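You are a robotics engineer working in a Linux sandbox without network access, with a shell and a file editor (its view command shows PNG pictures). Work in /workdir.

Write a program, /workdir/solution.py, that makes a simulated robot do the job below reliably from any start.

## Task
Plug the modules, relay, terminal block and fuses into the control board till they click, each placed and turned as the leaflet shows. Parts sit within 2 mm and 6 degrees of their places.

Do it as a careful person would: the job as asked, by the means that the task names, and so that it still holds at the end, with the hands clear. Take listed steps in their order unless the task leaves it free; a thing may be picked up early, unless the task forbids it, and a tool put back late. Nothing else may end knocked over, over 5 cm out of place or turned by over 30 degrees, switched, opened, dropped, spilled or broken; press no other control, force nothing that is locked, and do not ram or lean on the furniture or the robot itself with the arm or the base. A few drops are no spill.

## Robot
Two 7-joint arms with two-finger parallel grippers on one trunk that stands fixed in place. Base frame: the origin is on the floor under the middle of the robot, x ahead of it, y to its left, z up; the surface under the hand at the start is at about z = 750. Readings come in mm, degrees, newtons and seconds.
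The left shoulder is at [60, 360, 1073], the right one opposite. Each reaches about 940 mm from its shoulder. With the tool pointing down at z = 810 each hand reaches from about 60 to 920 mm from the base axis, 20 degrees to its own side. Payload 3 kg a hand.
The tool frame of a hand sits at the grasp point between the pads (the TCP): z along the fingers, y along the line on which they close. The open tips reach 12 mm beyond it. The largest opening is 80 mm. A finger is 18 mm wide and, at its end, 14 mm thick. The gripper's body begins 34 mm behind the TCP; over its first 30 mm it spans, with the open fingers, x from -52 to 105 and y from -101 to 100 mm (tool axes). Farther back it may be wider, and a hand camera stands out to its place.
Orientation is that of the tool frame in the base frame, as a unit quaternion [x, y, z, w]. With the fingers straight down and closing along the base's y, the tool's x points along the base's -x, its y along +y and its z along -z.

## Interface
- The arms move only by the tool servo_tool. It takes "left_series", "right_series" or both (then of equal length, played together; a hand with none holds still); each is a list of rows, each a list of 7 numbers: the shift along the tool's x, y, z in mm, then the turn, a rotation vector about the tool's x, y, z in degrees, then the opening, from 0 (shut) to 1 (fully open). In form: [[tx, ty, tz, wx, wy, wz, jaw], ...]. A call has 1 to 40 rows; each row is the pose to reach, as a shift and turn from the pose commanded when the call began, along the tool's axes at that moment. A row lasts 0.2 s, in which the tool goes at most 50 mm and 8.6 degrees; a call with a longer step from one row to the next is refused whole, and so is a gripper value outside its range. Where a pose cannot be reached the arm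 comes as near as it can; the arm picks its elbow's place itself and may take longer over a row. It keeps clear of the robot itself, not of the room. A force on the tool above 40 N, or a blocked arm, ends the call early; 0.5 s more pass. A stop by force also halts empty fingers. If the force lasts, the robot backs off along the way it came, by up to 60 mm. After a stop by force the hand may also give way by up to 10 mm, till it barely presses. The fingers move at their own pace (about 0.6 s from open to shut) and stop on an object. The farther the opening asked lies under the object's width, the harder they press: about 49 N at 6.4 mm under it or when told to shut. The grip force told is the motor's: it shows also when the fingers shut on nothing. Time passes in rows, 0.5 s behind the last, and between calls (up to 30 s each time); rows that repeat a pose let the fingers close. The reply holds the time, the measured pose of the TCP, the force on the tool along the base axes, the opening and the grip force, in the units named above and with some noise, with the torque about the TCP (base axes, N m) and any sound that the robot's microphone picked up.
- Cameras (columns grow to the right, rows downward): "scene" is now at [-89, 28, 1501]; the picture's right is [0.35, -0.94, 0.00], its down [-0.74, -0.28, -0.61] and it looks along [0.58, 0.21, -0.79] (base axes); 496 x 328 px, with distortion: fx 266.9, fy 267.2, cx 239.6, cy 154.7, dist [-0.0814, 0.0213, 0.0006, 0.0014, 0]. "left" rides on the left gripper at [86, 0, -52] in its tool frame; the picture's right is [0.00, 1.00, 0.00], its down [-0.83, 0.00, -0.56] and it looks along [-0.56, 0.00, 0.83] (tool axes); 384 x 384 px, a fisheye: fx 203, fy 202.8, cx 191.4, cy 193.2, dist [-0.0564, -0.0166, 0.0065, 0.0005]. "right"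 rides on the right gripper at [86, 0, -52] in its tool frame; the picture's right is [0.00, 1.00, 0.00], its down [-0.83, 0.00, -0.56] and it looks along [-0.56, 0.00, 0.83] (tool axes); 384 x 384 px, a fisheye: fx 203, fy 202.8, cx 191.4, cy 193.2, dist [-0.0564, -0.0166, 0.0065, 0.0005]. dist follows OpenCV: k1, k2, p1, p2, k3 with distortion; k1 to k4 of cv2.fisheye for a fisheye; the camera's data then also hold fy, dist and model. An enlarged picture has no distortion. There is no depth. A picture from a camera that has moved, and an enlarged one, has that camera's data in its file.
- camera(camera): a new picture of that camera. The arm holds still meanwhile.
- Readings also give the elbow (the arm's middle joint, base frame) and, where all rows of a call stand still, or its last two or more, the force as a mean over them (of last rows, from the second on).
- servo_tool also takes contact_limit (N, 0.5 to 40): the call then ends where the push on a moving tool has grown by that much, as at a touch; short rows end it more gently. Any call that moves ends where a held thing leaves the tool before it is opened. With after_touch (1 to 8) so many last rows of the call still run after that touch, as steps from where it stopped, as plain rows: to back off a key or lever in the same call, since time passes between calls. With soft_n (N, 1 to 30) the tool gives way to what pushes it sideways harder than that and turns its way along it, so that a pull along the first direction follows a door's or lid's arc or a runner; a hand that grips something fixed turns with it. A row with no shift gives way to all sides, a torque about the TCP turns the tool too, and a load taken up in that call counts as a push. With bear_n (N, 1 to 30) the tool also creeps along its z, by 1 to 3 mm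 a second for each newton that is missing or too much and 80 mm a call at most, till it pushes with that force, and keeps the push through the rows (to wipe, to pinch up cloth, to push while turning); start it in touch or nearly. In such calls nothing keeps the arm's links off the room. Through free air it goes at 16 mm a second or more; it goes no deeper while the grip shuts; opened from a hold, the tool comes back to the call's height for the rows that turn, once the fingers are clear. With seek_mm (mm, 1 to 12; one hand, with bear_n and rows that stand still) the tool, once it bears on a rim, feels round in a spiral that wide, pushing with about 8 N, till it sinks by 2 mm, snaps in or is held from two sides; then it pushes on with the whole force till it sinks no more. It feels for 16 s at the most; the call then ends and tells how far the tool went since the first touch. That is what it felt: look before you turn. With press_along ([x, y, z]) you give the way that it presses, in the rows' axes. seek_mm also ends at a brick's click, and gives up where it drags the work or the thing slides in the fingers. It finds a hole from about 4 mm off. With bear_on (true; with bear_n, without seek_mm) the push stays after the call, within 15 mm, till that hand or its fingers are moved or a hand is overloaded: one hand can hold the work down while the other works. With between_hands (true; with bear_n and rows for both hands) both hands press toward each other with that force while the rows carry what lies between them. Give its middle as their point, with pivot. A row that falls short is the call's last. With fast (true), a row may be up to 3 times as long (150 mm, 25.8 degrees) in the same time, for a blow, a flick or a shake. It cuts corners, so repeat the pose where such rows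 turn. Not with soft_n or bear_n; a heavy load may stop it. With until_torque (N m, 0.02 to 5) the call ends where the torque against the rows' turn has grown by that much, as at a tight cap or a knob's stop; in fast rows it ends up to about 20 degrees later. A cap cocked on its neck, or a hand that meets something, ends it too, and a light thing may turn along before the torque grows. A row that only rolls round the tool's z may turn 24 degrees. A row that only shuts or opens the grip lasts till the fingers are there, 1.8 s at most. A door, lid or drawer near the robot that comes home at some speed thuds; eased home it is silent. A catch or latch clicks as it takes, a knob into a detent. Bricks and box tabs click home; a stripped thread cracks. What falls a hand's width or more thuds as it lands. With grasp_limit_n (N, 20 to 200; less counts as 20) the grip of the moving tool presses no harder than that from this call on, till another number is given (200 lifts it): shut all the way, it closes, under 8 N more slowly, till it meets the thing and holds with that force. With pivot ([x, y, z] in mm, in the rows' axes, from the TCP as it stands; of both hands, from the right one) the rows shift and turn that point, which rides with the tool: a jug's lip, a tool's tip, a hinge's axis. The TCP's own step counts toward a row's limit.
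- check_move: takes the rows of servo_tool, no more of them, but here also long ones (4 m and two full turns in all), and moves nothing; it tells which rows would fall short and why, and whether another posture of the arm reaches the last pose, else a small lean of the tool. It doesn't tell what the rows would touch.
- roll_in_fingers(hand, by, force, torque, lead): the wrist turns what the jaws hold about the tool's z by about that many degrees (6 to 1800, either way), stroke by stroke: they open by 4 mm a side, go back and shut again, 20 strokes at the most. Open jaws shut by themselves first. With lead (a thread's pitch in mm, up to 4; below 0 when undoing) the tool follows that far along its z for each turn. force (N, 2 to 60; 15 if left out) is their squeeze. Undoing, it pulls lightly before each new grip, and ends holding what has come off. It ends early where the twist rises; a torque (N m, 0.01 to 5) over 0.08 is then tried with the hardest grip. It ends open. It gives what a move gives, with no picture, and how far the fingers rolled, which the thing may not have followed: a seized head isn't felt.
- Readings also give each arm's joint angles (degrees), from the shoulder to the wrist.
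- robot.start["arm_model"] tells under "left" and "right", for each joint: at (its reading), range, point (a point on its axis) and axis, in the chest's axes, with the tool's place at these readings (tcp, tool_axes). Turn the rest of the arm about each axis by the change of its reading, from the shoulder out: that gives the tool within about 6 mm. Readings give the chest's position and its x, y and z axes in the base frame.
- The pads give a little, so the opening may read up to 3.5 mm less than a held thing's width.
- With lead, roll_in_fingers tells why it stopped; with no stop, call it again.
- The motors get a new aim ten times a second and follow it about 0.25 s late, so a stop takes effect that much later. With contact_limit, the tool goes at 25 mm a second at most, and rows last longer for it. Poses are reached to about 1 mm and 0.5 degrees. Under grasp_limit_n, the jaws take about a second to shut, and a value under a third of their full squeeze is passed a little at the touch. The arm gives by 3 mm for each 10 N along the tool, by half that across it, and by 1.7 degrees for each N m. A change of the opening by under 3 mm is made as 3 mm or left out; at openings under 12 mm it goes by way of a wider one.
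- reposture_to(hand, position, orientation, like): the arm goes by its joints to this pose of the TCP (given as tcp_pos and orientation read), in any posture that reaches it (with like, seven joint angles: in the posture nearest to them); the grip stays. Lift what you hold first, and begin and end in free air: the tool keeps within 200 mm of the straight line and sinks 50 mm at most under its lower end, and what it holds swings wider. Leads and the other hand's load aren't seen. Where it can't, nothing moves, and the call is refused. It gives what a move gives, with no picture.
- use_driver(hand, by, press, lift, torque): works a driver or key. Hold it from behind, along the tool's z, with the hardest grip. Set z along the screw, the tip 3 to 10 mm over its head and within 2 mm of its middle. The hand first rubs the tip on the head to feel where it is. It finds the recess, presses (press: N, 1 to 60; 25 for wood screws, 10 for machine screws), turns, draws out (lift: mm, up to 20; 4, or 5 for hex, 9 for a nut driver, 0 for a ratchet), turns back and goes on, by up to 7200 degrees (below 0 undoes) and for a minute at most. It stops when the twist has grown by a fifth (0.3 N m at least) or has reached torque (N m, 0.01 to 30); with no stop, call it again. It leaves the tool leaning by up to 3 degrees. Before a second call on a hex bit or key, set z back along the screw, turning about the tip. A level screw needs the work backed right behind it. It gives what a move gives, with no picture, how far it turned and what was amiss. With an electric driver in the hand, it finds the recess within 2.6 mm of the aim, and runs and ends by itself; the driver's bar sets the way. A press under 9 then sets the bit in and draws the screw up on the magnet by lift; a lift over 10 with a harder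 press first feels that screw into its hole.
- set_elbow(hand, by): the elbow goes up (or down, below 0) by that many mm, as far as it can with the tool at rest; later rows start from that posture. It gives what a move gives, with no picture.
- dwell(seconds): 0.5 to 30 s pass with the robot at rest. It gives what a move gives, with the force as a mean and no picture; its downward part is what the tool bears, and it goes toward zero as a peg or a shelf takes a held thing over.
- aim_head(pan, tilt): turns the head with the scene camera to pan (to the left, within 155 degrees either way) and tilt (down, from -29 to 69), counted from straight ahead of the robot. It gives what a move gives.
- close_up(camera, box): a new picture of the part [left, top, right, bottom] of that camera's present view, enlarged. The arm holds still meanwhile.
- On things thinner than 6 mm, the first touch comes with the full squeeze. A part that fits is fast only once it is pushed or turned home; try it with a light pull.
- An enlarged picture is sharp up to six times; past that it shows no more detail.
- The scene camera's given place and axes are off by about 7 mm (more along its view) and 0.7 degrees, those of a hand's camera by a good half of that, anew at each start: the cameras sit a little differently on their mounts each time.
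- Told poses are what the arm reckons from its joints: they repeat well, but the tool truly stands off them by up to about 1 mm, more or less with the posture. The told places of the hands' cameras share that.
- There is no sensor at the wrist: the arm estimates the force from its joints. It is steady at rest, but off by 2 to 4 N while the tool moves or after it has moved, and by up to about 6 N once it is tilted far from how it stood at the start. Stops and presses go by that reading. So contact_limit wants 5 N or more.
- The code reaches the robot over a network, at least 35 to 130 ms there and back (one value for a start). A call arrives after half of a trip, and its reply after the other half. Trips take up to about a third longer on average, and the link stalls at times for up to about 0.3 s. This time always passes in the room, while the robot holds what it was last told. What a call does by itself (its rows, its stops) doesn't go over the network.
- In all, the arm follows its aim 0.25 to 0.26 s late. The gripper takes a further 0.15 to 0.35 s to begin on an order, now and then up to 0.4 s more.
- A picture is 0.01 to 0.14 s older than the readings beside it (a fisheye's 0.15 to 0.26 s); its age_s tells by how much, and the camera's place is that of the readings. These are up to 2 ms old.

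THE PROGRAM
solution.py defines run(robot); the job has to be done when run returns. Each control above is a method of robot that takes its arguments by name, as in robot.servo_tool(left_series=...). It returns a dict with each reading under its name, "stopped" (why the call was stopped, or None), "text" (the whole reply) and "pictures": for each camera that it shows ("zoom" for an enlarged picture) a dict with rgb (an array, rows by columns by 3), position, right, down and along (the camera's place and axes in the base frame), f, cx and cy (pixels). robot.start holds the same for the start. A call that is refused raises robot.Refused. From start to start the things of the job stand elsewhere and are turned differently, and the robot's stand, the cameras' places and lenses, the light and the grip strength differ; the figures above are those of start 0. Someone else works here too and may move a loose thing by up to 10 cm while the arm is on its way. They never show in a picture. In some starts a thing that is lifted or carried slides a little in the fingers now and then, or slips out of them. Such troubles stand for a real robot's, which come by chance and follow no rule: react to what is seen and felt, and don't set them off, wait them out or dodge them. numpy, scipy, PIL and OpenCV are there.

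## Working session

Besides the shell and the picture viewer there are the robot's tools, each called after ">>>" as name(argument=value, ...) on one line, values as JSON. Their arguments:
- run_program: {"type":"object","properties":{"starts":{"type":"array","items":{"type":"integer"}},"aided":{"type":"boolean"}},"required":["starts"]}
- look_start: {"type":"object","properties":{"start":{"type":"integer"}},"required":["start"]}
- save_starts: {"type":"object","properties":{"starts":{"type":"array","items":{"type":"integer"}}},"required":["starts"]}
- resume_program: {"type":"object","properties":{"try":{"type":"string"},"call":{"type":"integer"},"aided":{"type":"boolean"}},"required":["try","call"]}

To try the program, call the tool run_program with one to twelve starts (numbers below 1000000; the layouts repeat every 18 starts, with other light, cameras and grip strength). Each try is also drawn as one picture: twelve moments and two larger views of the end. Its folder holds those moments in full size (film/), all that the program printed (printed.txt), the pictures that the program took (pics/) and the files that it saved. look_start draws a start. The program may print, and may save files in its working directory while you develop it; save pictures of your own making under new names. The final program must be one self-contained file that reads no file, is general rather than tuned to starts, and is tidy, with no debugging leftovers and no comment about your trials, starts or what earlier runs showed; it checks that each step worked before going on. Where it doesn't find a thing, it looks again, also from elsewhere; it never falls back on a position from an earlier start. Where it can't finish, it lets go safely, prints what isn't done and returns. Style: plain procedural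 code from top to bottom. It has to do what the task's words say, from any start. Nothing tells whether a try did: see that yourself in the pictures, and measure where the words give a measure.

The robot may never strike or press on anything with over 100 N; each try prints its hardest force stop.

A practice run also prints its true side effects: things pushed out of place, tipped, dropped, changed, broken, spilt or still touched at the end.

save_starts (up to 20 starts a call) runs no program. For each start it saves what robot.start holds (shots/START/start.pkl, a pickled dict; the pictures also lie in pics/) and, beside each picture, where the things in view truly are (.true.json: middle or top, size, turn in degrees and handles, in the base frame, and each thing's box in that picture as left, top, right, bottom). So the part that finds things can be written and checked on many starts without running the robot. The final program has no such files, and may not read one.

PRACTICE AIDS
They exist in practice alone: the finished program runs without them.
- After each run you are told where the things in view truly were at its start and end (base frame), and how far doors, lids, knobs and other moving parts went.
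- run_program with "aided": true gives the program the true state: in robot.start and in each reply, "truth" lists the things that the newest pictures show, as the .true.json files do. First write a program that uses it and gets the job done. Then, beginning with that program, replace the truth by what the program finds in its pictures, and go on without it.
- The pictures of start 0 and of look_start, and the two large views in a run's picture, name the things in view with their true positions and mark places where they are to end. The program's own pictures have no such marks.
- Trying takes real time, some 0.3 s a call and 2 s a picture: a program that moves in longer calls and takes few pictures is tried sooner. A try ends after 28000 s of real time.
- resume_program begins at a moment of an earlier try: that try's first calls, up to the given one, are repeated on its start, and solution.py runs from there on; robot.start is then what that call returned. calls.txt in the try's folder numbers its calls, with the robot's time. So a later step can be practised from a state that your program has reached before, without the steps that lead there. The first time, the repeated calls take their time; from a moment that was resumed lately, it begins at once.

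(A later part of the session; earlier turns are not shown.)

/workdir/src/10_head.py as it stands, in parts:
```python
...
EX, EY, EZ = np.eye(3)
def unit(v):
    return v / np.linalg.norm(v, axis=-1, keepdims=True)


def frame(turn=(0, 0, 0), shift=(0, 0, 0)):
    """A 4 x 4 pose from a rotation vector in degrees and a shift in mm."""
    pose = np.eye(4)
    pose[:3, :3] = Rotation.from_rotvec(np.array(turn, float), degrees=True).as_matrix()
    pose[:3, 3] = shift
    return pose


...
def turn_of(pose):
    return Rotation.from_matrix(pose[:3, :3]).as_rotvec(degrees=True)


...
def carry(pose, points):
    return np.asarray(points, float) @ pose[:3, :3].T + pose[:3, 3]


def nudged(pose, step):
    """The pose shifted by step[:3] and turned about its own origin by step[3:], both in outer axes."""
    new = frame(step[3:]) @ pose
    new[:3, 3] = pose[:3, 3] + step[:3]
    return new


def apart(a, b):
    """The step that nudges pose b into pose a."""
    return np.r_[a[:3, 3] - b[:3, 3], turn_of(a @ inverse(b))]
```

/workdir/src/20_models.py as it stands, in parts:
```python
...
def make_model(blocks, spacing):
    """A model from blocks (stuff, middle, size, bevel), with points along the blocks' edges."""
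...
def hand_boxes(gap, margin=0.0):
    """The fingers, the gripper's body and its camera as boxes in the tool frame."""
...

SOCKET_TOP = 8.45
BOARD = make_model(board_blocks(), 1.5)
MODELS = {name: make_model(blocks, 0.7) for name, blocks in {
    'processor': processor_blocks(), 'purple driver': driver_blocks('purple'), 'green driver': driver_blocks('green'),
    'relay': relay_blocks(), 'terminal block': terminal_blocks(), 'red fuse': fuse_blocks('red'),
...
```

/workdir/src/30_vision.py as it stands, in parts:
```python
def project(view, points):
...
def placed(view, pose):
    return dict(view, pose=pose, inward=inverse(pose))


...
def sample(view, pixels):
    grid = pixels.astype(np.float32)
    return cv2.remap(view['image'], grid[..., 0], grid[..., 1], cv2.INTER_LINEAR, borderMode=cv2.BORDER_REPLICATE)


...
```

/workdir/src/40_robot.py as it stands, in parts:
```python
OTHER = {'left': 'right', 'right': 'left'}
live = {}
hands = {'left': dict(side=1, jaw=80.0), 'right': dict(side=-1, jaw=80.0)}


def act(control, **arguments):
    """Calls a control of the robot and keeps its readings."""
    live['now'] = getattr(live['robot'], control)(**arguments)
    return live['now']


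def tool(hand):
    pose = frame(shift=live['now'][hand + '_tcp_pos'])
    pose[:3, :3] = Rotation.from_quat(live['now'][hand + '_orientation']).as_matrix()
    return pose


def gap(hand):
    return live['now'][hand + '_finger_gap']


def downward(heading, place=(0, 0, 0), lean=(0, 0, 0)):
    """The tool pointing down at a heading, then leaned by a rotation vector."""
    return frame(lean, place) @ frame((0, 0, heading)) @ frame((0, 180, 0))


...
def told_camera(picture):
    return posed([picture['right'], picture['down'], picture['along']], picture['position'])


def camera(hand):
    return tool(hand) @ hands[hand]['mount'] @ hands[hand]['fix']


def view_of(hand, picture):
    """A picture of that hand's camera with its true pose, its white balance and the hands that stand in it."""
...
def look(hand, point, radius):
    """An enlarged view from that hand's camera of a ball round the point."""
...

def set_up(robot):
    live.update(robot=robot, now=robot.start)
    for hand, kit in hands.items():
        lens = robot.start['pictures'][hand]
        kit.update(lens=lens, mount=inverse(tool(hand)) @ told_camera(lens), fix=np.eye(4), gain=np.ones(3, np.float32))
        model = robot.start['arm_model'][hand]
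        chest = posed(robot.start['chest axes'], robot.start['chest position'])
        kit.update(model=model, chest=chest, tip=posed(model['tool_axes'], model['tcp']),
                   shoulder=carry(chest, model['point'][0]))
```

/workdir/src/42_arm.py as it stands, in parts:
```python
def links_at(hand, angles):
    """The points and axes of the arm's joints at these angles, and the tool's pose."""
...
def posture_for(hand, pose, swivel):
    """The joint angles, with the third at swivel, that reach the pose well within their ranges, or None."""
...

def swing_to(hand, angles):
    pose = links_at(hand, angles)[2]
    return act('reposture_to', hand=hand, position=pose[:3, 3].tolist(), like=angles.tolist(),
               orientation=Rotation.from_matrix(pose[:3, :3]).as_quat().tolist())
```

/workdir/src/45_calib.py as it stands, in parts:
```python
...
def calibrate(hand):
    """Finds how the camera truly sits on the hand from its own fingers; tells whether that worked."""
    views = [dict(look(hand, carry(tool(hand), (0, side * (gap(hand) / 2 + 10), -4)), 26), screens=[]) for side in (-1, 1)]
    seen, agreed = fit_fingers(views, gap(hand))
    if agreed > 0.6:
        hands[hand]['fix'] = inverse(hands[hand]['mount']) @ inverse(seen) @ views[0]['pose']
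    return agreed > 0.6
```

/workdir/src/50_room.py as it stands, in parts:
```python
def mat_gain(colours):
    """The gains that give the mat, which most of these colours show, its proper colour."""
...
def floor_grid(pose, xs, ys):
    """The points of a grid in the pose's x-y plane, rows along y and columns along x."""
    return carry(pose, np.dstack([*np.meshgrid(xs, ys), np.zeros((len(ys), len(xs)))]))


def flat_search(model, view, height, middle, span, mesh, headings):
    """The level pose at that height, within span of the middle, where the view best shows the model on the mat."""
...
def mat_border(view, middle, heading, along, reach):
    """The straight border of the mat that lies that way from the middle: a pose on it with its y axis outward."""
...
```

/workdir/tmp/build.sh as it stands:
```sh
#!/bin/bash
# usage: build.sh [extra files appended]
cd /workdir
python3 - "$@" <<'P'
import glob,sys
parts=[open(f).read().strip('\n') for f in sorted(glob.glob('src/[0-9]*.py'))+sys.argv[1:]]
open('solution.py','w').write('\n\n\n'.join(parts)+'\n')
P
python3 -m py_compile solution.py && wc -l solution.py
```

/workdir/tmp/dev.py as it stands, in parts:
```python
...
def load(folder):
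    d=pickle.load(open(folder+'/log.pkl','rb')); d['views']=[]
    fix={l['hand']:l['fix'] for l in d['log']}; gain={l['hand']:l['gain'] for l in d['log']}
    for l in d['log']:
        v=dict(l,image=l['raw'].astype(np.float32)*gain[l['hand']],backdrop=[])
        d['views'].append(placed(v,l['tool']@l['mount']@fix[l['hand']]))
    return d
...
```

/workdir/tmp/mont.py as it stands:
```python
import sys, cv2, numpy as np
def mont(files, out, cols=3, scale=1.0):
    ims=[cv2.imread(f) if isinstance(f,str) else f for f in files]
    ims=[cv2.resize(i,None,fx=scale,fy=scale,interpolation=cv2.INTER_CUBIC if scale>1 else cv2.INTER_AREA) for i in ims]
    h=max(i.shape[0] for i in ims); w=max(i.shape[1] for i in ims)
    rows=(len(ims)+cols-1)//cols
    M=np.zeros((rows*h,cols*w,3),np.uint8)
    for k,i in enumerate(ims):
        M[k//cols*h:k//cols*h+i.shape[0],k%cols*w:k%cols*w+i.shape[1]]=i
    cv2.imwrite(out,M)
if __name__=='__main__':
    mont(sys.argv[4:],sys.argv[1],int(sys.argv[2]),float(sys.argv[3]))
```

View /workdir/tmp/a.png

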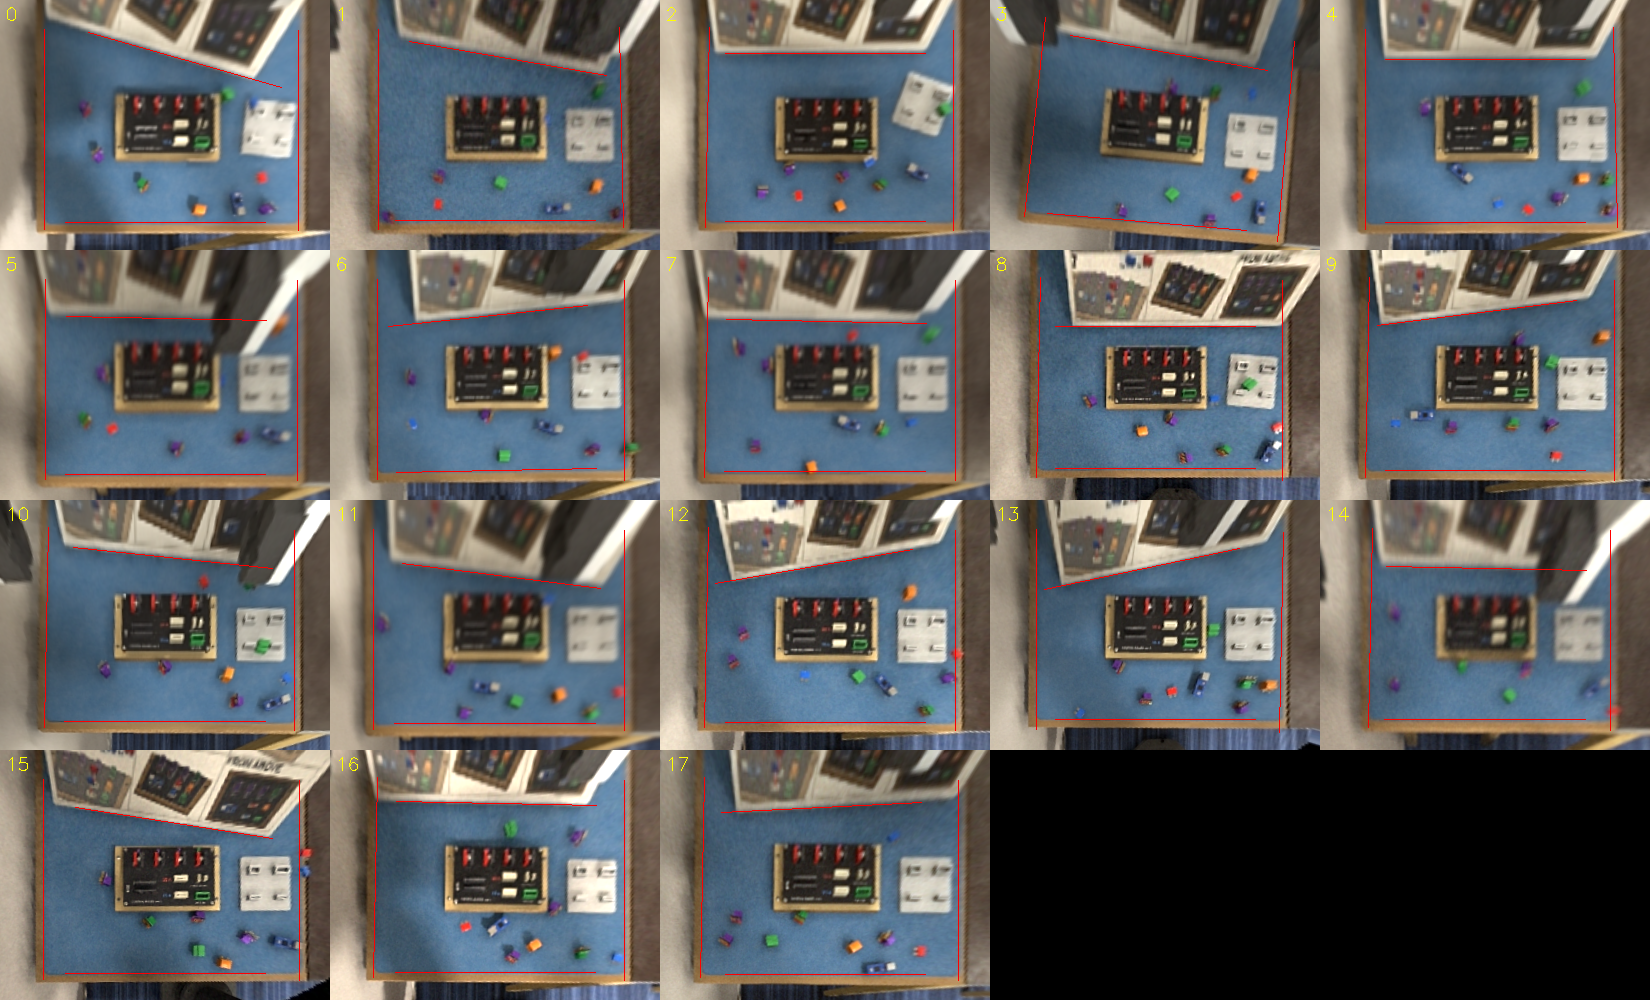

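```bash
cd /workdir && cat > src/43_space.py <<'E'
def solids(pose, low, high, margin):
    """Boxes in a pose's frame, as rows of middle, axes, half sizes and the margin to keep round them."""
    low, high = np.atleast_2d(np.array(low, float), np.array(high, float))
    return np.c_[carry(pose, (low + high) / 2), np.tile(pose[:3, :3].T.ravel(), (len(low), 1)), (high - low) / 2,
                 np.broadcast_to(margin, len(low))]


def rod(a, b, radius):
    run = unit(b - a)
    across = unit(np.cross(run, (0.3, 0.5, 0.8)))
    return np.r_[(a + b) / 2, run, across, np.cross(run, across), np.linalg.norm(b - a) / 2, 0, 0, radius]


def clearance(ours, theirs):
    """The least gap between two sets of solids, by separating axes, up to 30 mm; below 0 where they meet."""
    sizes = [np.linalg.norm(rows[:, 12:15], axis=1) + rows[:, 15] for rows in (ours, theirs)]
    i, j = np.nonzero(np.linalg.norm(ours[:, None, :3] - theirs[:, :3], axis=2) < sizes[0][:, None] + sizes[1] + 30)
    a, b = ours[i], theirs[j]
    own, other, offset = a[:, 3:12].reshape(-1, 3, 3), b[:, 3:12].reshape(-1, 3, 3), (b - a)[:, None, :3]
    lines = unit(np.hstack([own, other, np.cross(own[:, :, None], other[:, None]).reshape(-1, 9, 3), offset]) + 1e-9)
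    spans = np.hstack([own * a[:, 12:15, None], other * b[:, 12:15, None]])
    gaps = np.abs((lines * offset).sum(2)) - np.abs(lines @ spans.transpose(0, 2, 1)).sum(2)
    return (gaps.max(1) - a[:, 15] - b[:, 15]).min(initial=30)


def hand_solids(pose, opening):
    low, high = hand_boxes(opening)
    wrist = [((20, -14, -100), (80, 14, -62)), ((78, -20, -88), (110, 20, -44)), ((-95, -32, -155), (50, 32, -100))]
    return np.vstack([solids(pose, low, high, np.where(high[:, 2] > -34, 0, 3)),
                      solids(pose, *np.array(wrist).transpose(1, 0, 2), 3)])


def arm_solids(hand, angles):
    """The arm's links from the shoulder to the wrist as rounded rods."""
    points, axes, pose = links_at(hand, angles)
    shoulder, upper, elbow, wrist = points[[0, 2, 3, 5]]
    fore, bulge, down = wrist + 280 * axes[4] * np.sign((elbow - wrist) @ axes[4]), -82 * hands[hand]['side'] * axes[5], pose[:3, 2]
    flange = pose[:3, 3] - 207 * down
    return np.array([rod(shoulder, 0.2 * shoulder + 0.8 * upper, 62), rod(elbow - 60 * axes[3], elbow + 60 * axes[3], 64),
                     rod(0.2 * shoulder + 0.8 * upper, elbow, 62), rod(elbow, fore, 62), rod(fore, (fore + wrist) / 2, 60),
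                     rod((2 * fore + wrist) / 3 + bulge / 2, wrist + bulge, 50), rod(wrist - bulge / 10, wrist + bulge, 56),
                     rod(wrist, flange, 52), rod(flange - 35 * down, flange + 75 * down, 50)])
E
cat > tmp/r2.py <<'E'
exec(open('/workdir/tmp/dev.py').read())
class R: pass
def wire(im,v,S,s,col,proj):
    for r in S:
        A=r[3:12].reshape(3,3); h=r[12:15]
        if h[1]==0:
            for t in(-1,0,1):
                c=r[:3]+t*A[0]*h[0]; d=unit(c-v['pose'][:3,3]); e1=unit(np.cross(d,EZ)); e2=np.cross(d,e1)
                P=proj(c+r[15]*(np.cos(np.linspace(0,6.3,30))[:,None]*e1+np.sin(np.linspace(0,6.3,30))[:,None]*e2))*s
                cv2.polylines(im,[P.astype(np.int32)],False,col,1)
        else:
            C=np.array(list(itertools.product((-1,1),repeat=3))); P=proj(r[:3]+(C*h)@A)*s
            for i in range(8):
                for j in range(i):
                    if (C[i]!=C[j]).sum()==1: cv2.line(im,tuple(P[i].astype(int)),tuple(P[j].astype(int)),(0,255,255),1)
if __name__=='__main__':
  ims=[]
  for s in (0,5,9,17):
    r=R(); r.start=pickle.load(open(f'/workdir/shots/{s}/start.pkl','rb')); set_up(r)
    p=r.start['pictures']['scene']; v=placed({},told_camera(p))
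    def proj(P):
        L=carry(v['inward'],P); return cv2.projectPoints(L,np.zeros(3),np.zeros(3),np.array([[p['f'],0,p['cx']],[0,p['fy'],p['cy']],[0,0,1]]),np.array(p['dist']))[0][:,0]
    im=cv2.resize(p['rgb'][:220,:,::-1],None,fx=2,fy=2,interpolation=cv2.INTER_CUBIC)
    for h in hands:
        wire(im,v,arm_solids(h,r.start[h+'_joint angles'])[3:],2,(0,0,255),proj); wire(im,v,hand_solids(tool(h),80),2,(0,0,255),proj)
    ims.append(im)
  mont(ims,'/workdir/tmp/a.png',2)
E
python3 tmp/r2.py
```

```text
(no output)
```

View /workdir/tmp/a.png

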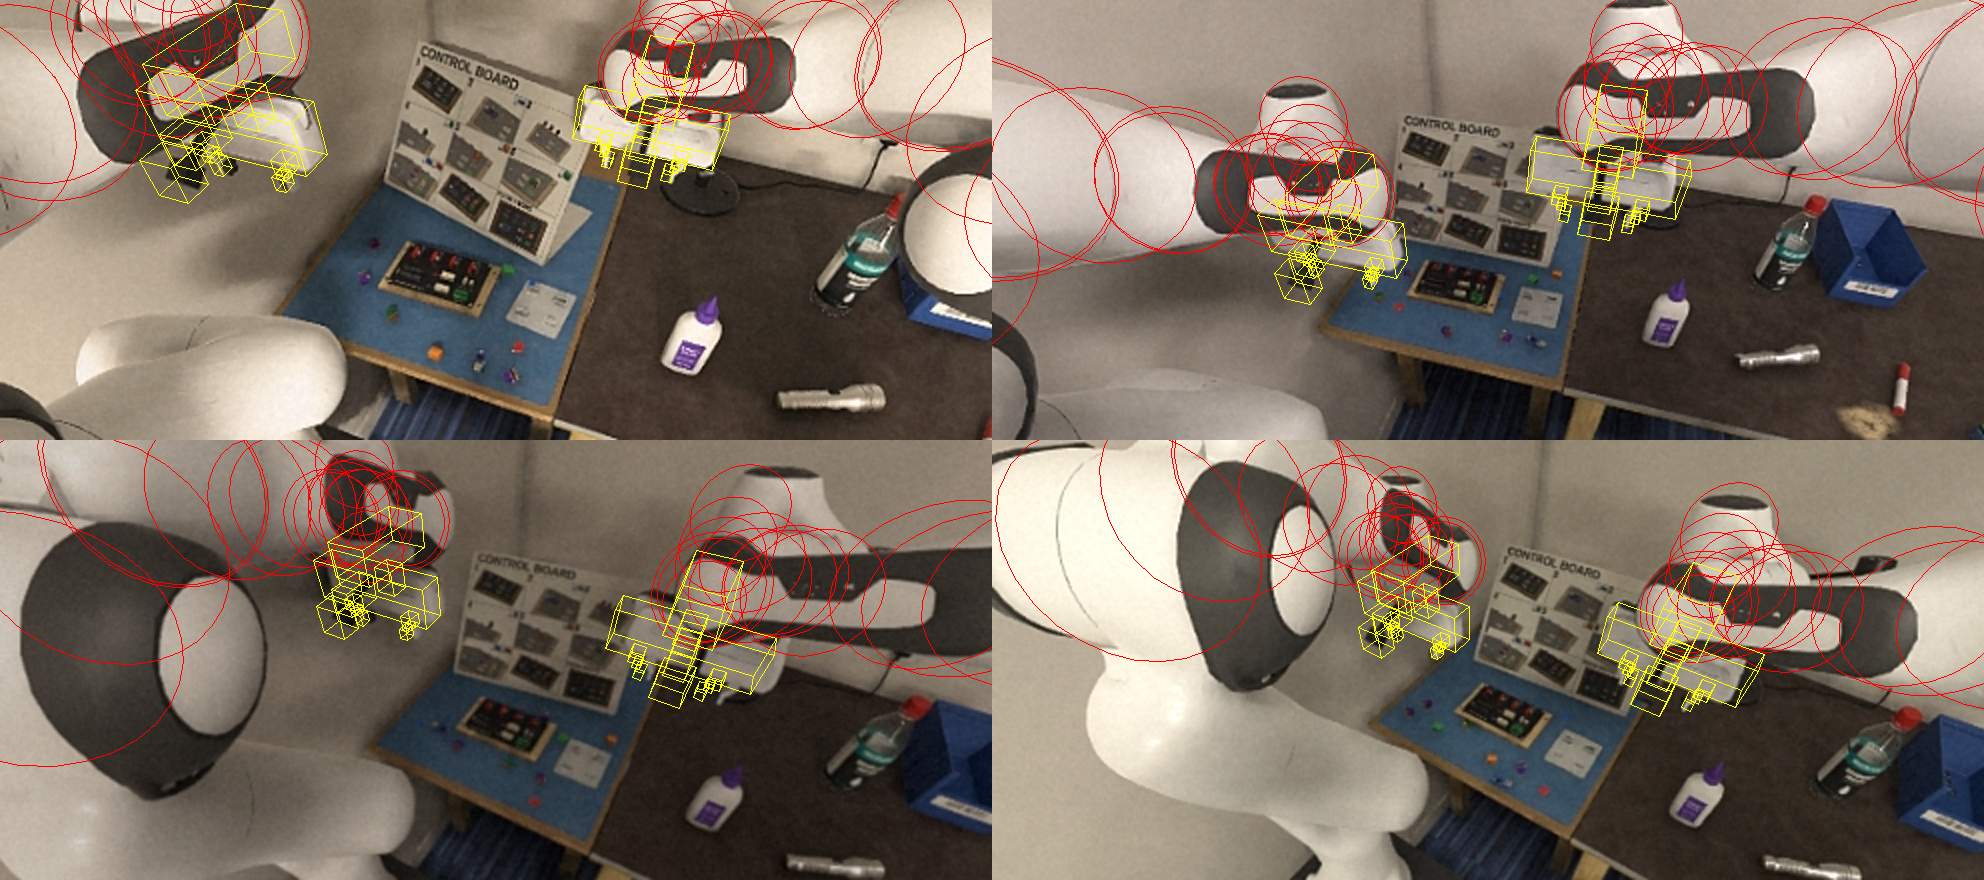

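```bash
cd /workdir && python3 - <<'P'
s=open('src/43_space.py').read()
s=s[:s.index('def arm_solids')]+'''def arm_solids(hand, points, axes, pose):
    """The arm's links from the shoulder to the flange as rounded rods."""
    shoulder, elbow, wrist, down = points[0], points[3], points[5], pose[:3, 2]
    upper, fore, flange = 0.2 * shoulder + 0.8 * points[2], wrist + 280 * axes[4], pose[:3, 3] - 207 * down
    bulge = -82 * hands[hand]['side'] * axes[5]
    return np.array([rod(shoulder, upper, 62), rod(upper, elbow, 62), rod(elbow - 60 * axes[3], elbow + 60 * axes[3], 64),
                     rod(elbow, fore, 62), rod(fore, (fore + wrist) / 2, 60), rod(wrist, wrist + bulge, 56),
                     rod((2 * fore + wrist) / 3 + bulge / 2, wrist + bulge, 50), rod(wrist, flange, 52),
                     rod(flange - 45 * down, flange + 75 * down, 50)])


def limb(hand, angles):
    """The whole arm with its hand and whatever the fingers may hold."""
    links = links_at(hand, angles)
    return np.vstack([arm_solids(hand, *links), hand_solids(links[2], gap(hand)),
                      solids(links[2], (-23, -10, 0), (23, 10, 26), 0)])


def widened(rows, margin):
    return rows + margin * np.eye(16)[15]


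def standing(but=None):
    """The table, the wall on its left, the clutter on its right, the leaning leaflet and the things on the mat."""
    back, left, _, right = site['borders']
    things = [(part['model'], part['pose']) for part in site['loose'] + site['plugged'] if part is not but]
    return np.vstack([solids(site['mat'], (-900, -900, -200), (900, 900, 0), 0.3),
                      solids(left, (-1500, 35, -800), (1500, 400, 1500), 6),
                      solids(right, (-900, 130, 0), (900, 900, 185), 0),
                      solids(back @ frame((-26, 0, 0)), (-900, 0, -100), (900, 400, 900), 7)]
                     + [solids(pose, model['low'], model['high'], 1) for model, pose in fixtures()]
                     + [solids(pose, model['low'].min(0), model['high'].max(0), 1) for model, pose in things])


def fixtures():
    return [(BOARD, site['board'])] + [(HOLDER, pose) for pose in site['holders']]


def joints(hand):
    return np.array(live['now'][hand + '_joint angles'])


def posture_through(hand, poses, opening, room):
    """A posture for the first of the poses from which the hand can go through the others clear of the room."""
    if any(clearance(hand_solids(pose, opening), room) < 0 for pose in poses):
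        return None
    best = (10, None)
    for swivel in (0, -20, 20, -40, 40):
        ends = [posture_for(hand, pose, swivel) for pose in (poses[0], poses[-1])]
        if ends[0] is None or ends[1] is None:
            continue
        spare = min(clearance(arm_solids(hand, *links_at(hand, angles)), room) for angles in ends)
        best = max(best, (spare, ends[0]), key=lambda item: item[0])
        if spare > 25:
            break
    return best[1]


def way_clear(hand, start, end, room):
    count = int(np.abs(end - start).max() / 3) + 3
    spare = [clearance(limb(hand, angles), room) for angles in np.linspace(start, end, count)]
    return min(spare) > min(10, spare[0] - 1, spare[-1] - 1)


def eased(hand, angles, toward):
    """The posture with the tool drawn a little way toward a point in the open."""
    pose = links_at(hand, angles)[2]
    way = toward - pose[:3, 3]
    return posture_for(hand, nudged(pose, np.r_[way * min(1, 110 / (np.linalg.norm(way) + 1)), 0, 0, 0]), angles[2])


def travel(hand, goal):
    """Takes the arm to a posture by a way that is clear of everything known; tells whether it got there."""
    if goal is None:
        return False
    room = np.vstack([standing(), widened(limb(OTHER[hand], joints(OTHER[hand])), 10)])
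    start, middle = joints(hand), open_air(hand)
    out, hub, into = eased(hand, start, middle), posture_for(hand, downward(0, middle), 0), eased(hand, goal, middle)
    for route in ([], [into], [out], [out, into], [hub], [out, hub], [hub, into], [out, hub, into]):
        stops = [start, *route, goal]
        if any(stop is None for stop in stops) or not all(way_clear(hand, a, b, room) for a, b in zip(stops, stops[1:])):
            continue
        try:
            return all(swing_to(hand, stop) for stop in stops[1:])
        except live['robot'].Refused:
            if np.abs(joints(hand) - start).max() > 3:
                return False
    return False


def open_air(hand):
    """A point with room all round, over that hand's side of the mat."""
    point = carry(site['mat'], (0 if hand == 'left' else 230, -90, 230))
    return np.r_[np.clip(point[0], 420, 520), point[1:]]


def go_to(hand, pose):
    return travel(hand, posture_through(hand, [pose], gap(hand), standing()))


def park(hand):
    """Takes the hand out of the other one's way."""
    aside = carry(site['mat'], (-120, 0, 480) if hand == 'left' else (580, 0, 360))
    pose = downward(0, (400, *aside[1:]))
    return np.linalg.norm(apart(pose, tool(hand))) < 10 or go_to(hand, pose)
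'''
open('src/43_space.py','w').write(s)
s=open('src/42_arm.py').read()
s=s[:s.index('def swing_to')]+'''def swing_to(hand, angles):
    """Moves the arm by its joints into the posture; tells whether it got there."""
    pose = links_at(hand, angles)[2]
    reply = act('reposture_to', hand=hand, position=pose[:3, 3].tolist(), like=angles.tolist(),
                orientation=Rotation.from_matrix(pose[:3, :3]).as_quat().tolist())
    return not reply['stopped'] and np.linalg.norm(apart(pose, tool(hand))) < 8
'''
open('src/42_arm.py','w').write(s)
s=open('src/40_robot.py').read()
s=s.replace("live = {}\n","live = {}\nsite = dict(loose=[], plugged=[], holders=[])\n")
open('src/40_robot.py','w').write(s)
s=open('src/20_models.py').read()
s=s.replace("SOCKET_TOP = 8.45\n","SOCKET_TOP = 8.45\nBOARD_HEIGHT = 17.0\nHOLDER = make_model([('steel', (0, 0, 2.5), (96, 104, 5), 0)], 1.5)\n")
open('src/20_models.py','w').write(s)
P
cat >> src/50_room.py <<'E'


def balance(view, middle):
    """White-balances the view on the mat round that point and gives the gains used."""
    ticks = np.arange(-200, 200, 4.0)
    gain = mat_gain(sample(view, project(view, floor_grid(frame(shift=middle), ticks, ticks))).reshape(-1, 3))
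    view['image'] *= gain
    return gain


def measure_site(view, board):
    """Notes the board and the mat's borders: back (the leaflet's foot), left, front and right."""
    mat = frame((0, 0, turn_of(board)[2]), board[:3, 3] - BOARD_HEIGHT * EZ)
    sides = ((0, (-200, 200), (66, 220)), (90, (-170, 60), (150, 350)), (180, (-200, 200), (100, 300)),
             (270, (-60, 170), (150, 350)))
    site.update(board=board, mat=mat, borders=[mat_border(view, mat, *side)[0] for side in sides])


def find_board():
    view = view_of('left', hands['left']['lens'])
    hands['left']['gain'] = balance(view, (550, 340, 752))
    board, cost = flat_search(BOARD, view, 770, (600, 340), 400, 4, range(0, 360, 5))
    measure_site(view, board)
E
cat > tmp/r3.py <<'E'
exec(open('/workdir/tmp/dev.py').read())
import time
class R:
    class Refused(Exception): pass
    def reposture_to(s,hand,position,orientation,like):
        n=dict(live['now']); n[hand+'_tcp_pos']=position; n[hand+'_orientation']=orientation; n[hand+'_joint angles']=like; n['stopped']=None; s.n+=1; return n
for s in range(18):
    r=R(); r.n=0; r.start=pickle.load(open(f'/workdir/shots/{s}/start.pkl','rb')); set_up(r); find_board()
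    t=time.time(); m=site['mat']; out=[]
    out.append(round(clearance(limb('left',joints('left')),standing())))
    out.append(park('right'))
    def st(x,y,z,lean=0):
        p=carry(m,(x,y,z)); p[0]=max(p[0],400); return downward(0,p,(0,lean,0))
    for p in(st(0,-60,150,25),st(-70,-45,180),st(120,-45,180)): out.append(go_to('left',p))
    out.append(park('left')); q=joints('left')
    out.append(go_to('right',st(190,-100,130,25)))
    L=limb('left',q); worst=[]
    for x in range(-100,251,50):
        for y in(-170,-100,0):
            for hd in(0,90,180):
                a=posture_for('right',downward(hd,carry(m,(x,y,80))),0)
                if a is not None: worst.append(clearance(widened(limb('right',a),100),L)+100)
    out.append(park('right'))
    print(s,out,r.n,q.round(),round(min(worst)) if worst else None,len(worst),round(time.time()-t,1))
E
python3 tmp/r3.py
```

```text
0 [21, True, True, True, True, True, True, True] 7 [-15. -37.   0. 130.  -0.  87. -15.] 41 54 0.5
1 [30, True, True, True, True, True, True, True] 7 [ -8. -38.   0. 131.   0.  88.  -8.] 130 36 0.5
2 [23, True, True, True, True, True, True, True] 7 [ -7. -39.   0. 131.   0.  88.  -7.] 130 42 0.5
3 [30, True, True, True, True, True, False, np.True_] 5 [-29. -30.   0. 125.   0.  86. -29.] 130 24 0.5
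4 [11, True, True, True, True, True, True, True] 7 [-15. -37.   0. 130.  -0.  87. -15.] 94 48 0.4
5 [30, True, True, True, True, True, True, True] 7 [ -7. -38.   0. 131.   0.  88.  -7.] 115 42 0.5
6 [23, True, True, True, True, True, True, True] 7 [-16. -37.   0. 129.  -0.  87. -16.] 88 48 0.5
7 [30, True, True, True, True, True, True, True] 7 [ -6. -39.   0. 131.  -0.  88.  -6.] 84 54 0.4
8 [30, True, True, True, True, True, True, True] 7 [-15. -37.   0. 129.   0.  87. -15.] 39 54 0.4
9 [-1, True, True, True, True, True, True, True] 7 [-14. -37.   0. 130.  -0.  87. -14.] 77 54 0.4
10 [30, True, True, True, True, True, True, True] 7 [-22. -34.   0. 128.  -0.  86. -22.] 130 30 0.5
11 [5, True, True, True, True, True, True, True] 7 [ -6. -39.   0. 131.  -0.  88.  -6.] 84 54 0.4
12 [30, True, True, True, True, True, True, True] 7 [-15. -37.   0. 130.   0.  87. -15.] 35 54 0.4
13 [11, True, True, True, True, True, True, True] 7 [-22. -34.   0. 128.  -0.  87. -22.] 39 45 0.4
14 [30, True, True, True, True, True, True, True] 7 [-15. -37.   0. 130.  -0.  87. -15.] 130 39 0.5
15 [30, True, True, True, True, True, True, True] 7 [-29. -30.   0. 125.  -0.  86. -29.] 2 42 0.5
16 [30, True, True, True, True, True, True, True] 7 [-14. -37.   0. 130.  -0.  87. -14.] 38 54 0.4
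17 [30, True, True, True, True, True, True, True] 7 [-21. -35.   0. 128.  -0.  87. -21.] 86 45 0.5
```

```bash
cd /workdir && python3 - <<'P'
s=open('src/40_robot.py').read()
s=s.replace('''def set_up(robot):''','''def glance(hand):
    return view_of(hand, live['robot'].camera(camera=hand)['pictures'][hand])


def set_up(robot):''')
open('src/40_robot.py','w').write(s)
P
cat > tmp/t_log.py <<'E'
import pickle, time
LOG, TXT = [], []
_view_of, _act = view_of, act
def view_of(hand, picture):
    v = _view_of(hand, picture)
    if picture is not hands[hand]['lens'] or not LOG:
        LOG.append(dict({k: v[k] for k in ('f', 'centre', 'tool', 'screens', 'dist') if k in v}, hand=hand, tag=live.get('tag'), raw=picture['rgb'], gain=hands[hand]['gain'],
                        mount=hands[hand]['mount'], fix=hands[hand]['fix'], gap=gap(hand), clock=live['now']['clock']))
    return v
def act(control, **kw):
    r = _act(control, **kw); TXT.append((live.get('tag'), control, {k: v for k, v in kw.items() if 'series' not in k}, r['text'])); return r
def save(**extra):
    keep = {k: ([{a: b for a, b in p.items() if a != 'model'} for p in v] if k in ('loose', 'plugged') else v) for k, v in site.items()}
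    pickle.dump(dict(log=LOG, txt=TXT, site=keep, **extra), open('log.pkl', 'wb'))
np.set_printoptions(precision=2, suppress=True, linewidth=170)
E
cat > tmp/t_data.py <<'E'
def station(x,y,z,heading=0,lean=0):
    p=carry(site['mat'],(x,y,z)); p[0]=max(p[0],400); return downward(heading,p,(0,lean,0))
def run(robot):
    set_up(robot); live['tag']='first'; find_board(); truth={}
    def note(r):
        for t in r.get('truth',[]): truth[(t['name'],tuple(np.round(np.array(t['centre'])/8)))]=t
    note(robot.start)
    out=[park('right')]
    live['tag']='finger'
    out+=[go_to('left',station(0,-60,150,0,25)),calibrate('left')]
    for n,p in enumerate((station(-70,-45,180),station(120,-45,180))):
        out.append(go_to('left',p))
        live['tag']='whole%d'%n
        r=robot.camera(camera='left'); view_of('left',r['pictures']['left']); note(r)
        live['tag']='board%d'%n; look('left',site['board'][:3,3],110)
        live['tag']='tile%d'%n
        for x in((-150,-10),(40,190))[n]: look('left',carry(site['mat'],(x,-120,0)),100)
        look('left',carry(site['mat'],((-150,190)[n],20,0)),110)
        for t in list(truth.values()):
            if max(t['size'])<110 and t['centre'][2]<800:
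                live['tag']='part%d %s'%(n,t['name']); look('left',np.array(t['centre']),30 if max(t['size'])<50 else 75)
    live['tag']='leaflet'
    out.append(go_to('left',station(0,-20,320,0,-15))); look('left',carry(site['borders'][0],(15,65,130)),215)
    out.append(park('left'))
    live['tag']='finger'
    out.append(go_to('right',station(190,-100,130,0,25)) or go_to('right',station(190,-70,130,180,-25)))
    v=glance('right'); hands['right']['gain']=balance(v,carry(site['mat'],(60,-60,0))); out.append(calibrate('right'))
    out.append(park('right'))
    print(''.join('y' if o else 'N' for o in out),round(live['now']['clock']))
    save(truth=list(truth.values()))
E
tmp/build.sh tmp/t_log.py tmp/t_data.py
```

```text
881 solution.py
```

>>> run_program(starts=[0,1,2,3,4,5,6,7,8], aided=true)

```text
start 0: the program ran to its end; ended at 22 s after 44 calls; force stops 0; side effects: none; picture: runs/014_start0/film.png
truly, at the start (base frame, mm): purple driver module middle [532.0, 488.0, 759.0], turned 51.0 degrees; purple driver module middle [444.0, 463.0, 759.0], turned -137.0 degrees; purple driver module middle [339.0, 136.0, 759.0], turned 132.0 degrees; green driver module middle [384.0, 377.0, 759.0], turned 56.0 degrees; processor module middle [349.0, 195.0, 760.0], turned 10.0 degrees; red blade fuse middle [401.0, 147.0, 754.0], turned 13.0 degrees; blue blade fuse middle [542.0, 162.0, 759.0], turned -171.0 degrees; orange relay middle [334.0, 270.0, 760.0], turned 79.0 degrees; terminal block middle [556.0, 218.0, 762.0], turned -66.0 degrees; glue bottle cap middle [470.0, -120.0, 901.0], turned -90.0 degrees; glue bottle middle [470.0, -120.0, 821.0], turned -90.0 degrees; parts holder middle [496.0, 133.0, 759.0], turned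 -96.0 degrees; desk lamp middle [851.0, -150.0, 978.0], turned -60.0 degrees; control board leaflet middle [746.0, 334.0, 885.0], turned -107.0 degrees
truly, at the end (base frame, mm): purple driver module middle [532.0, 488.0, 759.0], turned 51.0 degrees; purple driver module middle [444.0, 463.0, 759.0], turned -137.0 degrees; purple driver module middle [339.0, 136.0, 759.0], turned 132.0 degrees; green driver module middle [384.0, 377.0, 759.0], turned 56.0 degrees; processor module middle [349.0, 195.0, 760.0], turned 10.0 degrees; red blade fuse middle [401.0, 147.0, 754.0], turned 13.0 degrees; blue blade fuse middle [542.0, 162.0, 759.0], turned -171.0 degrees; orange relay middle [334.0, 270.0, 760.0], turned 79.0 degrees; terminal block middle [556.0, 218.0, 762.0], turned -66.0 degrees; glue bottle cap middle [470.0, -120.0, 901.0], turned -90.0 degrees; glue bottle middle [470.0, -120.0, 821.0], turned -90.0 degrees
yyyyyyyyyy 22

start 1: the program ran to its end; ended at 26 s after 44 calls; force stops 0; side effects: none; picture: runs/014_start1/film.png
truly, at the start (base frame, mm): purple driver module middle [601.0, 395.0, 759.0], turned -22.0 degrees; purple driver module middle [519.0, 494.0, 759.0], turned 93.0 degrees; purple driver module middle [527.0, 37.0, 759.0], turned -86.0 degrees; green driver module middle [776.0, 72.0, 759.0], turned -172.0 degrees; processor module middle [535.0, 160.0, 760.0], turned 92.0 degrees; red blade fuse middle [547.0, 395.0, 754.0], turned 175.0 degrees; blue blade fuse middle [711.0, 176.0, 760.0], turned -154.0 degrees; orange relay middle [578.0, 79.0, 760.0], turned 167.0 degrees; terminal block middle [588.0, 271.0, 758.0], turned -119.0 degrees; glue bottle cap middle [670.0, -170.0, 901.0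], turned -90.0 degrees; glue bottle middle [670.0, -170.0, 821.0], turned -90.0 degrees; parts holder middle [687.0, 90.0, 759.0], turned -90.0 degrees
truly, at the end (base frame, mm): purple driver module middle [601.0, 395.0, 759.0], turned -22.0 degrees; purple driver module middle [519.0, 494.0, 759.0], turned 93.0 degrees; purple driver module middle [527.0, 37.0, 759.0], turned -86.0 degrees; green driver module middle [776.0, 72.0, 759.0], turned -172.0 degrees; processor module middle [535.0, 160.0, 760.0], turned 92.0 degrees; red blade fuse middle [547.0, 395.0, 754.0], turned 175.0 degrees; blue blade fuse middle [711.0, 176.0, 760.0], turned -154.0 degrees; orange relay middle [578.0, 79.0, 760.0], turned 167.0 degrees; terminal block middle [588.0, 271.0, 758.0], turned -119.0 degrees; glue bottle cap middle [670.0, -170.0, 901.0], turned -90.0 degrees; glue bottle middle [670.0, -170.0, 821.0], turned -90.0 degrees
yyyyyyyyyy 26

start 2: the program ran to its end; ended at 23 s after 44 calls; force stops 0; side effects: none; picture: runs/014_start2/film.png
truly, at the start (base frame, mm): purple driver module middle [571.0, 405.0, 759.0], turned 178.0 degrees; purple driver module middle [603.0, 249.0, 759.0], turned -54.0 degrees; purple driver module middle [619.0, 353.0, 759.0], turned -163.0 degrees; green driver module middle [587.0, 175.0, 759.0], turned -42.0 degrees; processor module middle [610.0, 101.0, 760.0], turned -118.0 degrees; red blade fuse middle [566.0, 337.0, 754.0], turned 7.0 degrees; blue blade fuse middle [632.0, 198.0, 762.0], turned -60.0 degrees; orange relay middle [542.0, 258.0, 760.0], turned 27.0 degrees; terminal block middle [733.0, 51.0, 763.0], turned -150.0 degrees; glue bottle cap middle [670.0, -170.0,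 901.0], turned -90.0 degrees; glue bottle middle [670.0, -170.0, 821.0], turned -90.0 degrees; parts holder middle [750.0, 86.0, 759.0], turned -109.0 degrees
truly, at the end (base frame, mm): purple driver module middle [571.0, 405.0, 759.0], turned 178.0 degrees; purple driver module middle [603.0, 249.0, 759.0], turned -54.0 degrees; purple driver module middle [619.0, 353.0, 759.0], turned -163.0 degrees; green driver module middle [587.0, 175.0, 759.0], turned -42.0 degrees; processor module middle [610.0, 101.0, 760.0], turned -118.0 degrees; red blade fuse middle [566.0, 337.0, 754.0], turned 7.0 degrees; blue blade fuse middle [632.0, 198.0, 762.0], turned -60.0 degrees; orange relay middle [542.0, 258.0, 760.0], turned 27.0 degrees; terminal block middle [733.0, 51.0, 763.0], turned -150.0 degrees; glue bottle cap middle [670.0, -170.0, 901.0], turned -90.0 degrees; glue bottle middle [670.0, -170.0, 821.0], turned -90.0 degrees
yyyyyyyyyy 23

start 3: the program ran to its end; ended at 28 s after 44 calls; force stops 0; side effects: none; picture: runs/014_start3/film.png
truly, at the start (base frame, mm): purple driver module middle [429.0, 479.0, 759.0], turned -101.0 degrees; purple driver module middle [424.0, 308.0, 759.0], turned 2.0 degrees; purple driver module middle [675.0, 403.0, 759.0], turned -100.0 degrees; green driver module middle [672.0, 320.0, 759.0], turned 19.0 degrees; processor module middle [447.0, 212.0, 760.0], turned -2.0 degrees; red blade fuse middle [481.0, 260.0, 754.0], turned -58.0 degrees; blue blade fuse middle [684.0, 249.0, 754.0], turned 14.0 degrees; orange relay middle [517.0, 234.0, 760.0], turned 170.0 degrees; terminal block middle [468.0, 385.0, 758.0], turned -43.0 degrees; glue bottle cap middle [570.0, -20.0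, 901.0], turned -90.0 degrees; glue bottle middle [570.0, -20.0, 821.0], turned -90.0 degrees; parts holder middle [587.0, 240.0, 759.0], turned -90.0 degrees
truly, at the end (base frame, mm): purple driver module middle [429.0, 479.0, 759.0], turned -101.0 degrees; purple driver module middle [424.0, 308.0, 759.0], turned 2.0 degrees; purple driver module middle [675.0, 403.0, 759.0], turned -100.0 degrees; green driver module middle [672.0, 320.0, 759.0], turned 19.0 degrees; processor module middle [447.0, 212.0, 760.0], turned -2.0 degrees; red blade fuse middle [481.0, 260.0, 754.0], turned -58.0 degrees; blue blade fuse middle [684.0, 249.0, 754.0], turned 14.0 degrees; orange relay middle [517.0, 234.0, 760.0], turned 170.0 degrees; terminal block middle [468.0, 385.0, 758.0], turned -43.0 degrees; glue bottle cap middle [570.0, -20.0, 901.0], turned -90.0 degrees; glue bottle middle [570.0, -20.0, 821.0], turned -90.0 degrees
yyyyyyyyyy 28

start 4: the program ran to its end; ended at 23 s after 44 calls; force stops 0; side effects: none; picture: runs/014_start4/film.png
truly, at the start (base frame, mm): purple driver module middle [407.0, 190.0, 759.0], turned 77.0 degrees; purple driver module middle [589.0, 449.0, 759.0], turned -172.0 degrees; purple driver module middle [385.0, 91.0, 759.0], turned -105.0 degrees; green driver module middle [445.0, 97.0, 759.0], turned -104.0 degrees; processor module middle [457.0, 380.0, 760.0], turned 47.0 degrees; red blade fuse middle [386.0, 249.0, 754.0], turned 48.0 degrees; blue blade fuse middle [403.0, 306.0, 754.0], turned -74.0 degrees; orange relay middle [448.0, 147.0, 760.0], turned -88.0 degrees; terminal block middle [624.0, 142.0, 758.0], turned 30.0 degrees; glue bottle cap middle [520.0, -120.0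, 901.0], turned -90.0 degrees; glue bottle middle [520.0, -120.0, 821.0], turned -90.0 degrees; parts holder middle [537.0, 140.0, 759.0], turned -90.0 degrees
truly, at the end (base frame, mm): purple driver module middle [407.0, 190.0, 759.0], turned 77.0 degrees; purple driver module middle [589.0, 449.0, 759.0], turned -172.0 degrees; purple driver module middle [385.0, 91.0, 759.0], turned -105.0 degrees; green driver module middle [445.0, 97.0, 759.0], turned -104.0 degrees; processor module middle [457.0, 380.0, 760.0], turned 47.0 degrees; red blade fuse middle [386.0, 249.0, 754.0], turned 48.0 degrees; blue blade fuse middle [403.0, 306.0, 754.0], turned -74.0 degrees; orange relay middle [448.0, 147.0, 760.0], turned -88.0 degrees; terminal block middle [624.0, 142.0, 758.0], turned 30.0 degrees; glue bottle cap middle [520.0, -120.0, 901.0], turned -90.0 degrees; glue bottle middle [520.0, -120.0, 821.0], turned -90.0 degrees
yyyyyyyyyy 23

start 5: the program ran to its end; ended at 22 s after 44 calls; force stops 0; side effects: none; picture: runs/014_start5/film.png
truly, at the start (base frame, mm): purple driver module middle [654.0, 403.0, 759.0], turned 106.0 degrees; purple driver module middle [533.0, 135.0, 759.0], turned -86.0 degrees; purple driver module middle [509.0, 260.0, 759.0], turned 73.0 degrees; green driver module middle [564.0, 438.0, 759.0], turned 54.0 degrees; processor module middle [534.0, 75.0, 760.0], turned 67.0 degrees; red blade fuse middle [555.0, 387.0, 754.0], turned -63.0 degrees; blue blade fuse middle [644.0, 176.0, 759.0], turned 1.0 degrees; orange relay middle [743.0, 66.0, 760.0], turned 90.0 degrees; terminal block middle [717.0, 118.0, 758.0], turned 59.0 degrees; glue bottle cap middle [620.0, -170.0, 901.0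], turned -90.0 degrees; glue bottle middle [620.0, -170.0, 821.0], turned -90.0 degrees; parts holder middle [637.0, 90.0, 759.0], turned -90.0 degrees
truly, at the end (base frame, mm): purple driver module middle [654.0, 403.0, 759.0], turned 106.0 degrees; purple driver module middle [533.0, 135.0, 759.0], turned -86.0 degrees; purple driver module middle [509.0, 260.0, 759.0], turned 73.0 degrees; green driver module middle [564.0, 438.0, 759.0], turned 54.0 degrees; processor module middle [534.0, 75.0, 760.0], turned 67.0 degrees; red blade fuse middle [555.0, 387.0, 754.0], turned -63.0 degrees; blue blade fuse middle [644.0, 176.0, 759.0], turned 1.0 degrees; orange relay middle [743.0, 66.0, 760.0], turned 90.0 degrees; terminal block middle [717.0, 118.0, 758.0], turned 59.0 degrees; glue bottle cap middle [620.0, -170.0, 901.0], turned -90.0 degrees; glue bottle middle [620.0, -170.0, 821.0], turned -90.0 degrees
yyyyyyyyyy 22

start 6: the program ran to its end; ended at 21 s after 44 calls; force stops 0; side effects: none; picture: runs/014_start6/film.png
truly, at the start (base frame, mm): purple driver module middle [549.0, 501.0, 759.0], turned -104.0 degrees; purple driver module middle [402.0, 142.0, 759.0], turned -32.0 degrees; purple driver module middle [470.0, 350.0, 759.0], turned 70.0 degrees; green driver module middle [399.0, 67.0, 759.0], turned 1.0 degrees; processor module middle [446.0, 228.0, 760.0], turned 69.0 degrees; red blade fuse middle [584.0, 158.0, 759.0], turned 120.0 degrees; blue blade fuse middle [457.0, 500.0, 754.0], turned 25.0 degrees; orange relay middle [596.0, 218.0, 760.0], turned -77.0 degrees; terminal block middle [390.0, 318.0, 758.0], turned 89.0 degrees; glue bottle cap middle [520.0, -120.0, 901.0], turned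 -90.0 degrees; glue bottle middle [520.0, -120.0, 821.0], turned -90.0 degrees; parts holder middle [540.0, 130.0, 759.0], turned -90.0 degrees; control board leaflet middle [782.0, 290.0, 885.0], turned -84.0 degrees
truly, at the end (base frame, mm): purple driver module middle [549.0, 501.0, 759.0], turned -104.0 degrees; purple driver module middle [402.0, 142.0, 759.0], turned -32.0 degrees; purple driver module middle [470.0, 350.0, 759.0], turned 70.0 degrees; green driver module middle [399.0, 67.0, 759.0], turned 1.0 degrees; processor module middle [446.0, 228.0, 760.0], turned 69.0 degrees; red blade fuse middle [584.0, 158.0, 759.0], turned 120.0 degrees; blue blade fuse middle [457.0, 500.0, 754.0], turned 25.0 degrees; orange relay middle [596.0, 218.0, 760.0], turned -77.0 degrees; terminal block middle [390.0, 318.0, 758.0], turned 89.0 degrees; glue bottle cap middle [520.0, -120.0, 901.0], turned -90.0 degrees; glue bottle middle [520.0, -120.0, 821.0], turned -90.0 degrees
yyyyyyyyyy 21

start 7: the program ran to its end; ended at 24 s after 44 calls; force stops 0; side effects: none; picture: runs/014_start7/film.png
truly, at the start (base frame, mm): purple driver module middle [461.0, 420.0, 759.0], turned 6.0 degrees; purple driver module middle [657.0, 451.0, 759.0], turned -85.0 degrees; purple driver module middle [620.0, 395.0, 759.0], turned 92.0 degrees; green driver module middle [495.0, 173.0, 759.0], turned -111.0 degrees; processor module middle [505.0, 237.0, 760.0], turned -106.0 degrees; red blade fuse middle [688.0, 229.0, 754.0], turned -65.0 degrees; blue blade fuse middle [515.0, 111.0, 754.0], turned -77.0 degrees; orange relay middle [420.0, 308.0, 760.0], turned -161.0 degrees; terminal block middle [682.0, 77.0, 758.0],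 turned -42.0 degrees; glue bottle cap middle [570.0, -170.0, 901.0], turned -90.0 degrees; glue bottle middle [570.0, -170.0, 821.0], turned -90.0 degrees; parts holder middle [587.0, 90.0, 759.0], turned -90.0 degrees; desk lamp middle [951.0, -200.0, 978.0], turned -60.0 degrees
truly, at the end (base frame, mm): purple driver module middle [461.0, 420.0, 759.0], turned 6.0 degrees; purple driver module middle [657.0, 451.0, 759.0], turned -85.0 degrees; purple driver module middle [620.0, 395.0, 759.0], turned 92.0 degrees; green driver module middle [495.0, 173.0, 759.0], turned -111.0 degrees; processor module middle [505.0, 237.0, 760.0], turned -106.0 degrees; red blade fuse middle [688.0, 229.0, 754.0], turned -65.0 degrees; blue blade fuse middle [515.0, 111.0, 754.0], turned -77.0 degrees; orange relay middle [420.0, 308.0, 760.0], turned -161.0 degrees; terminal block middle [682.0, 77.0, 758.0], turned -42.0 degrees; glue bottle cap middle [570.0, -170.0, 901.0], turned -90.0 degrees; glue bottle middle [570.0, -170.0, 821.0], turned -90.0 degrees
yyyyyyyyyy 24

start 8: the program ran to its end; ended at 22 s after 44 calls; force stops 0; side effects: none; picture: runs/014_start8/film.png
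truly, at the start (base frame, mm): purple driver module middle [415.0, 300.0, 759.0], turned -116.0 degrees; purple driver module middle [337.0, 272.0, 759.0], turned -76.0 degrees; purple driver module middle [451.0, 462.0, 759.0], turned -59.0 degrees; green driver module middle [351.0, 196.0, 759.0], turned -43.0 degrees; processor module middle [346.0, 105.0, 760.0], turned 151.0 degrees; red blade fuse middle [397.0, 82.0, 754.0], turned 119.0 degrees; blue blade fuse middle [454.0, 211.0, 754.0], turned 97.0 degrees; orange relay middle [392.0, 360.0, 760.0], turned -81.0 degrees; terminal block middle [482.0, 149.0, 763.0], turned -46.0 degrees; glue bottle cap middle [470.0, -120.0, 901.0], turned -90.0 degrees; glue bottle middle [470.0, -120.0, 821.0], turned -90.0 degrees; parts holder middle [492.0, 136.0, 759.0], turned -95.0 degrees; control board leaflet middle [701.0, 288.0, 885.0], turned -90.0 degrees; desk lamp middle [851.0, -150.0, 978.0], turned -60.0 degrees
truly, at the end (base frame, mm): purple driver module middle [415.0, 300.0, 759.0], turned -116.0 degrees; purple driver module middle [337.0, 272.0, 759.0], turned -76.0 degrees; purple driver module middle [451.0, 462.0, 759.0], turned -59.0 degrees; green driver module middle [351.0, 196.0, 759.0], turned -43.0 degrees; processor module middle [346.0, 105.0, 760.0], turned 151.0 degrees; red blade fuse middle [397.0, 82.0, 754.0], turned 119.0 degrees; blue blade fuse middle [454.0, 211.0, 754.0], turned 97.0 degrees; orange relay middle [392.0, 360.0, 760.0], turned -81.0 degrees; terminal block middle [482.0, 149.0, 763.0], turned -46.0 degrees; glue bottle cap middle [470.0, -120.0, 901.0], turned -90.0 degrees; glue bottle middle [470.0, -120.0, 821.0], turned -90.0 degrees
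yyyyyyyyyy 22
```

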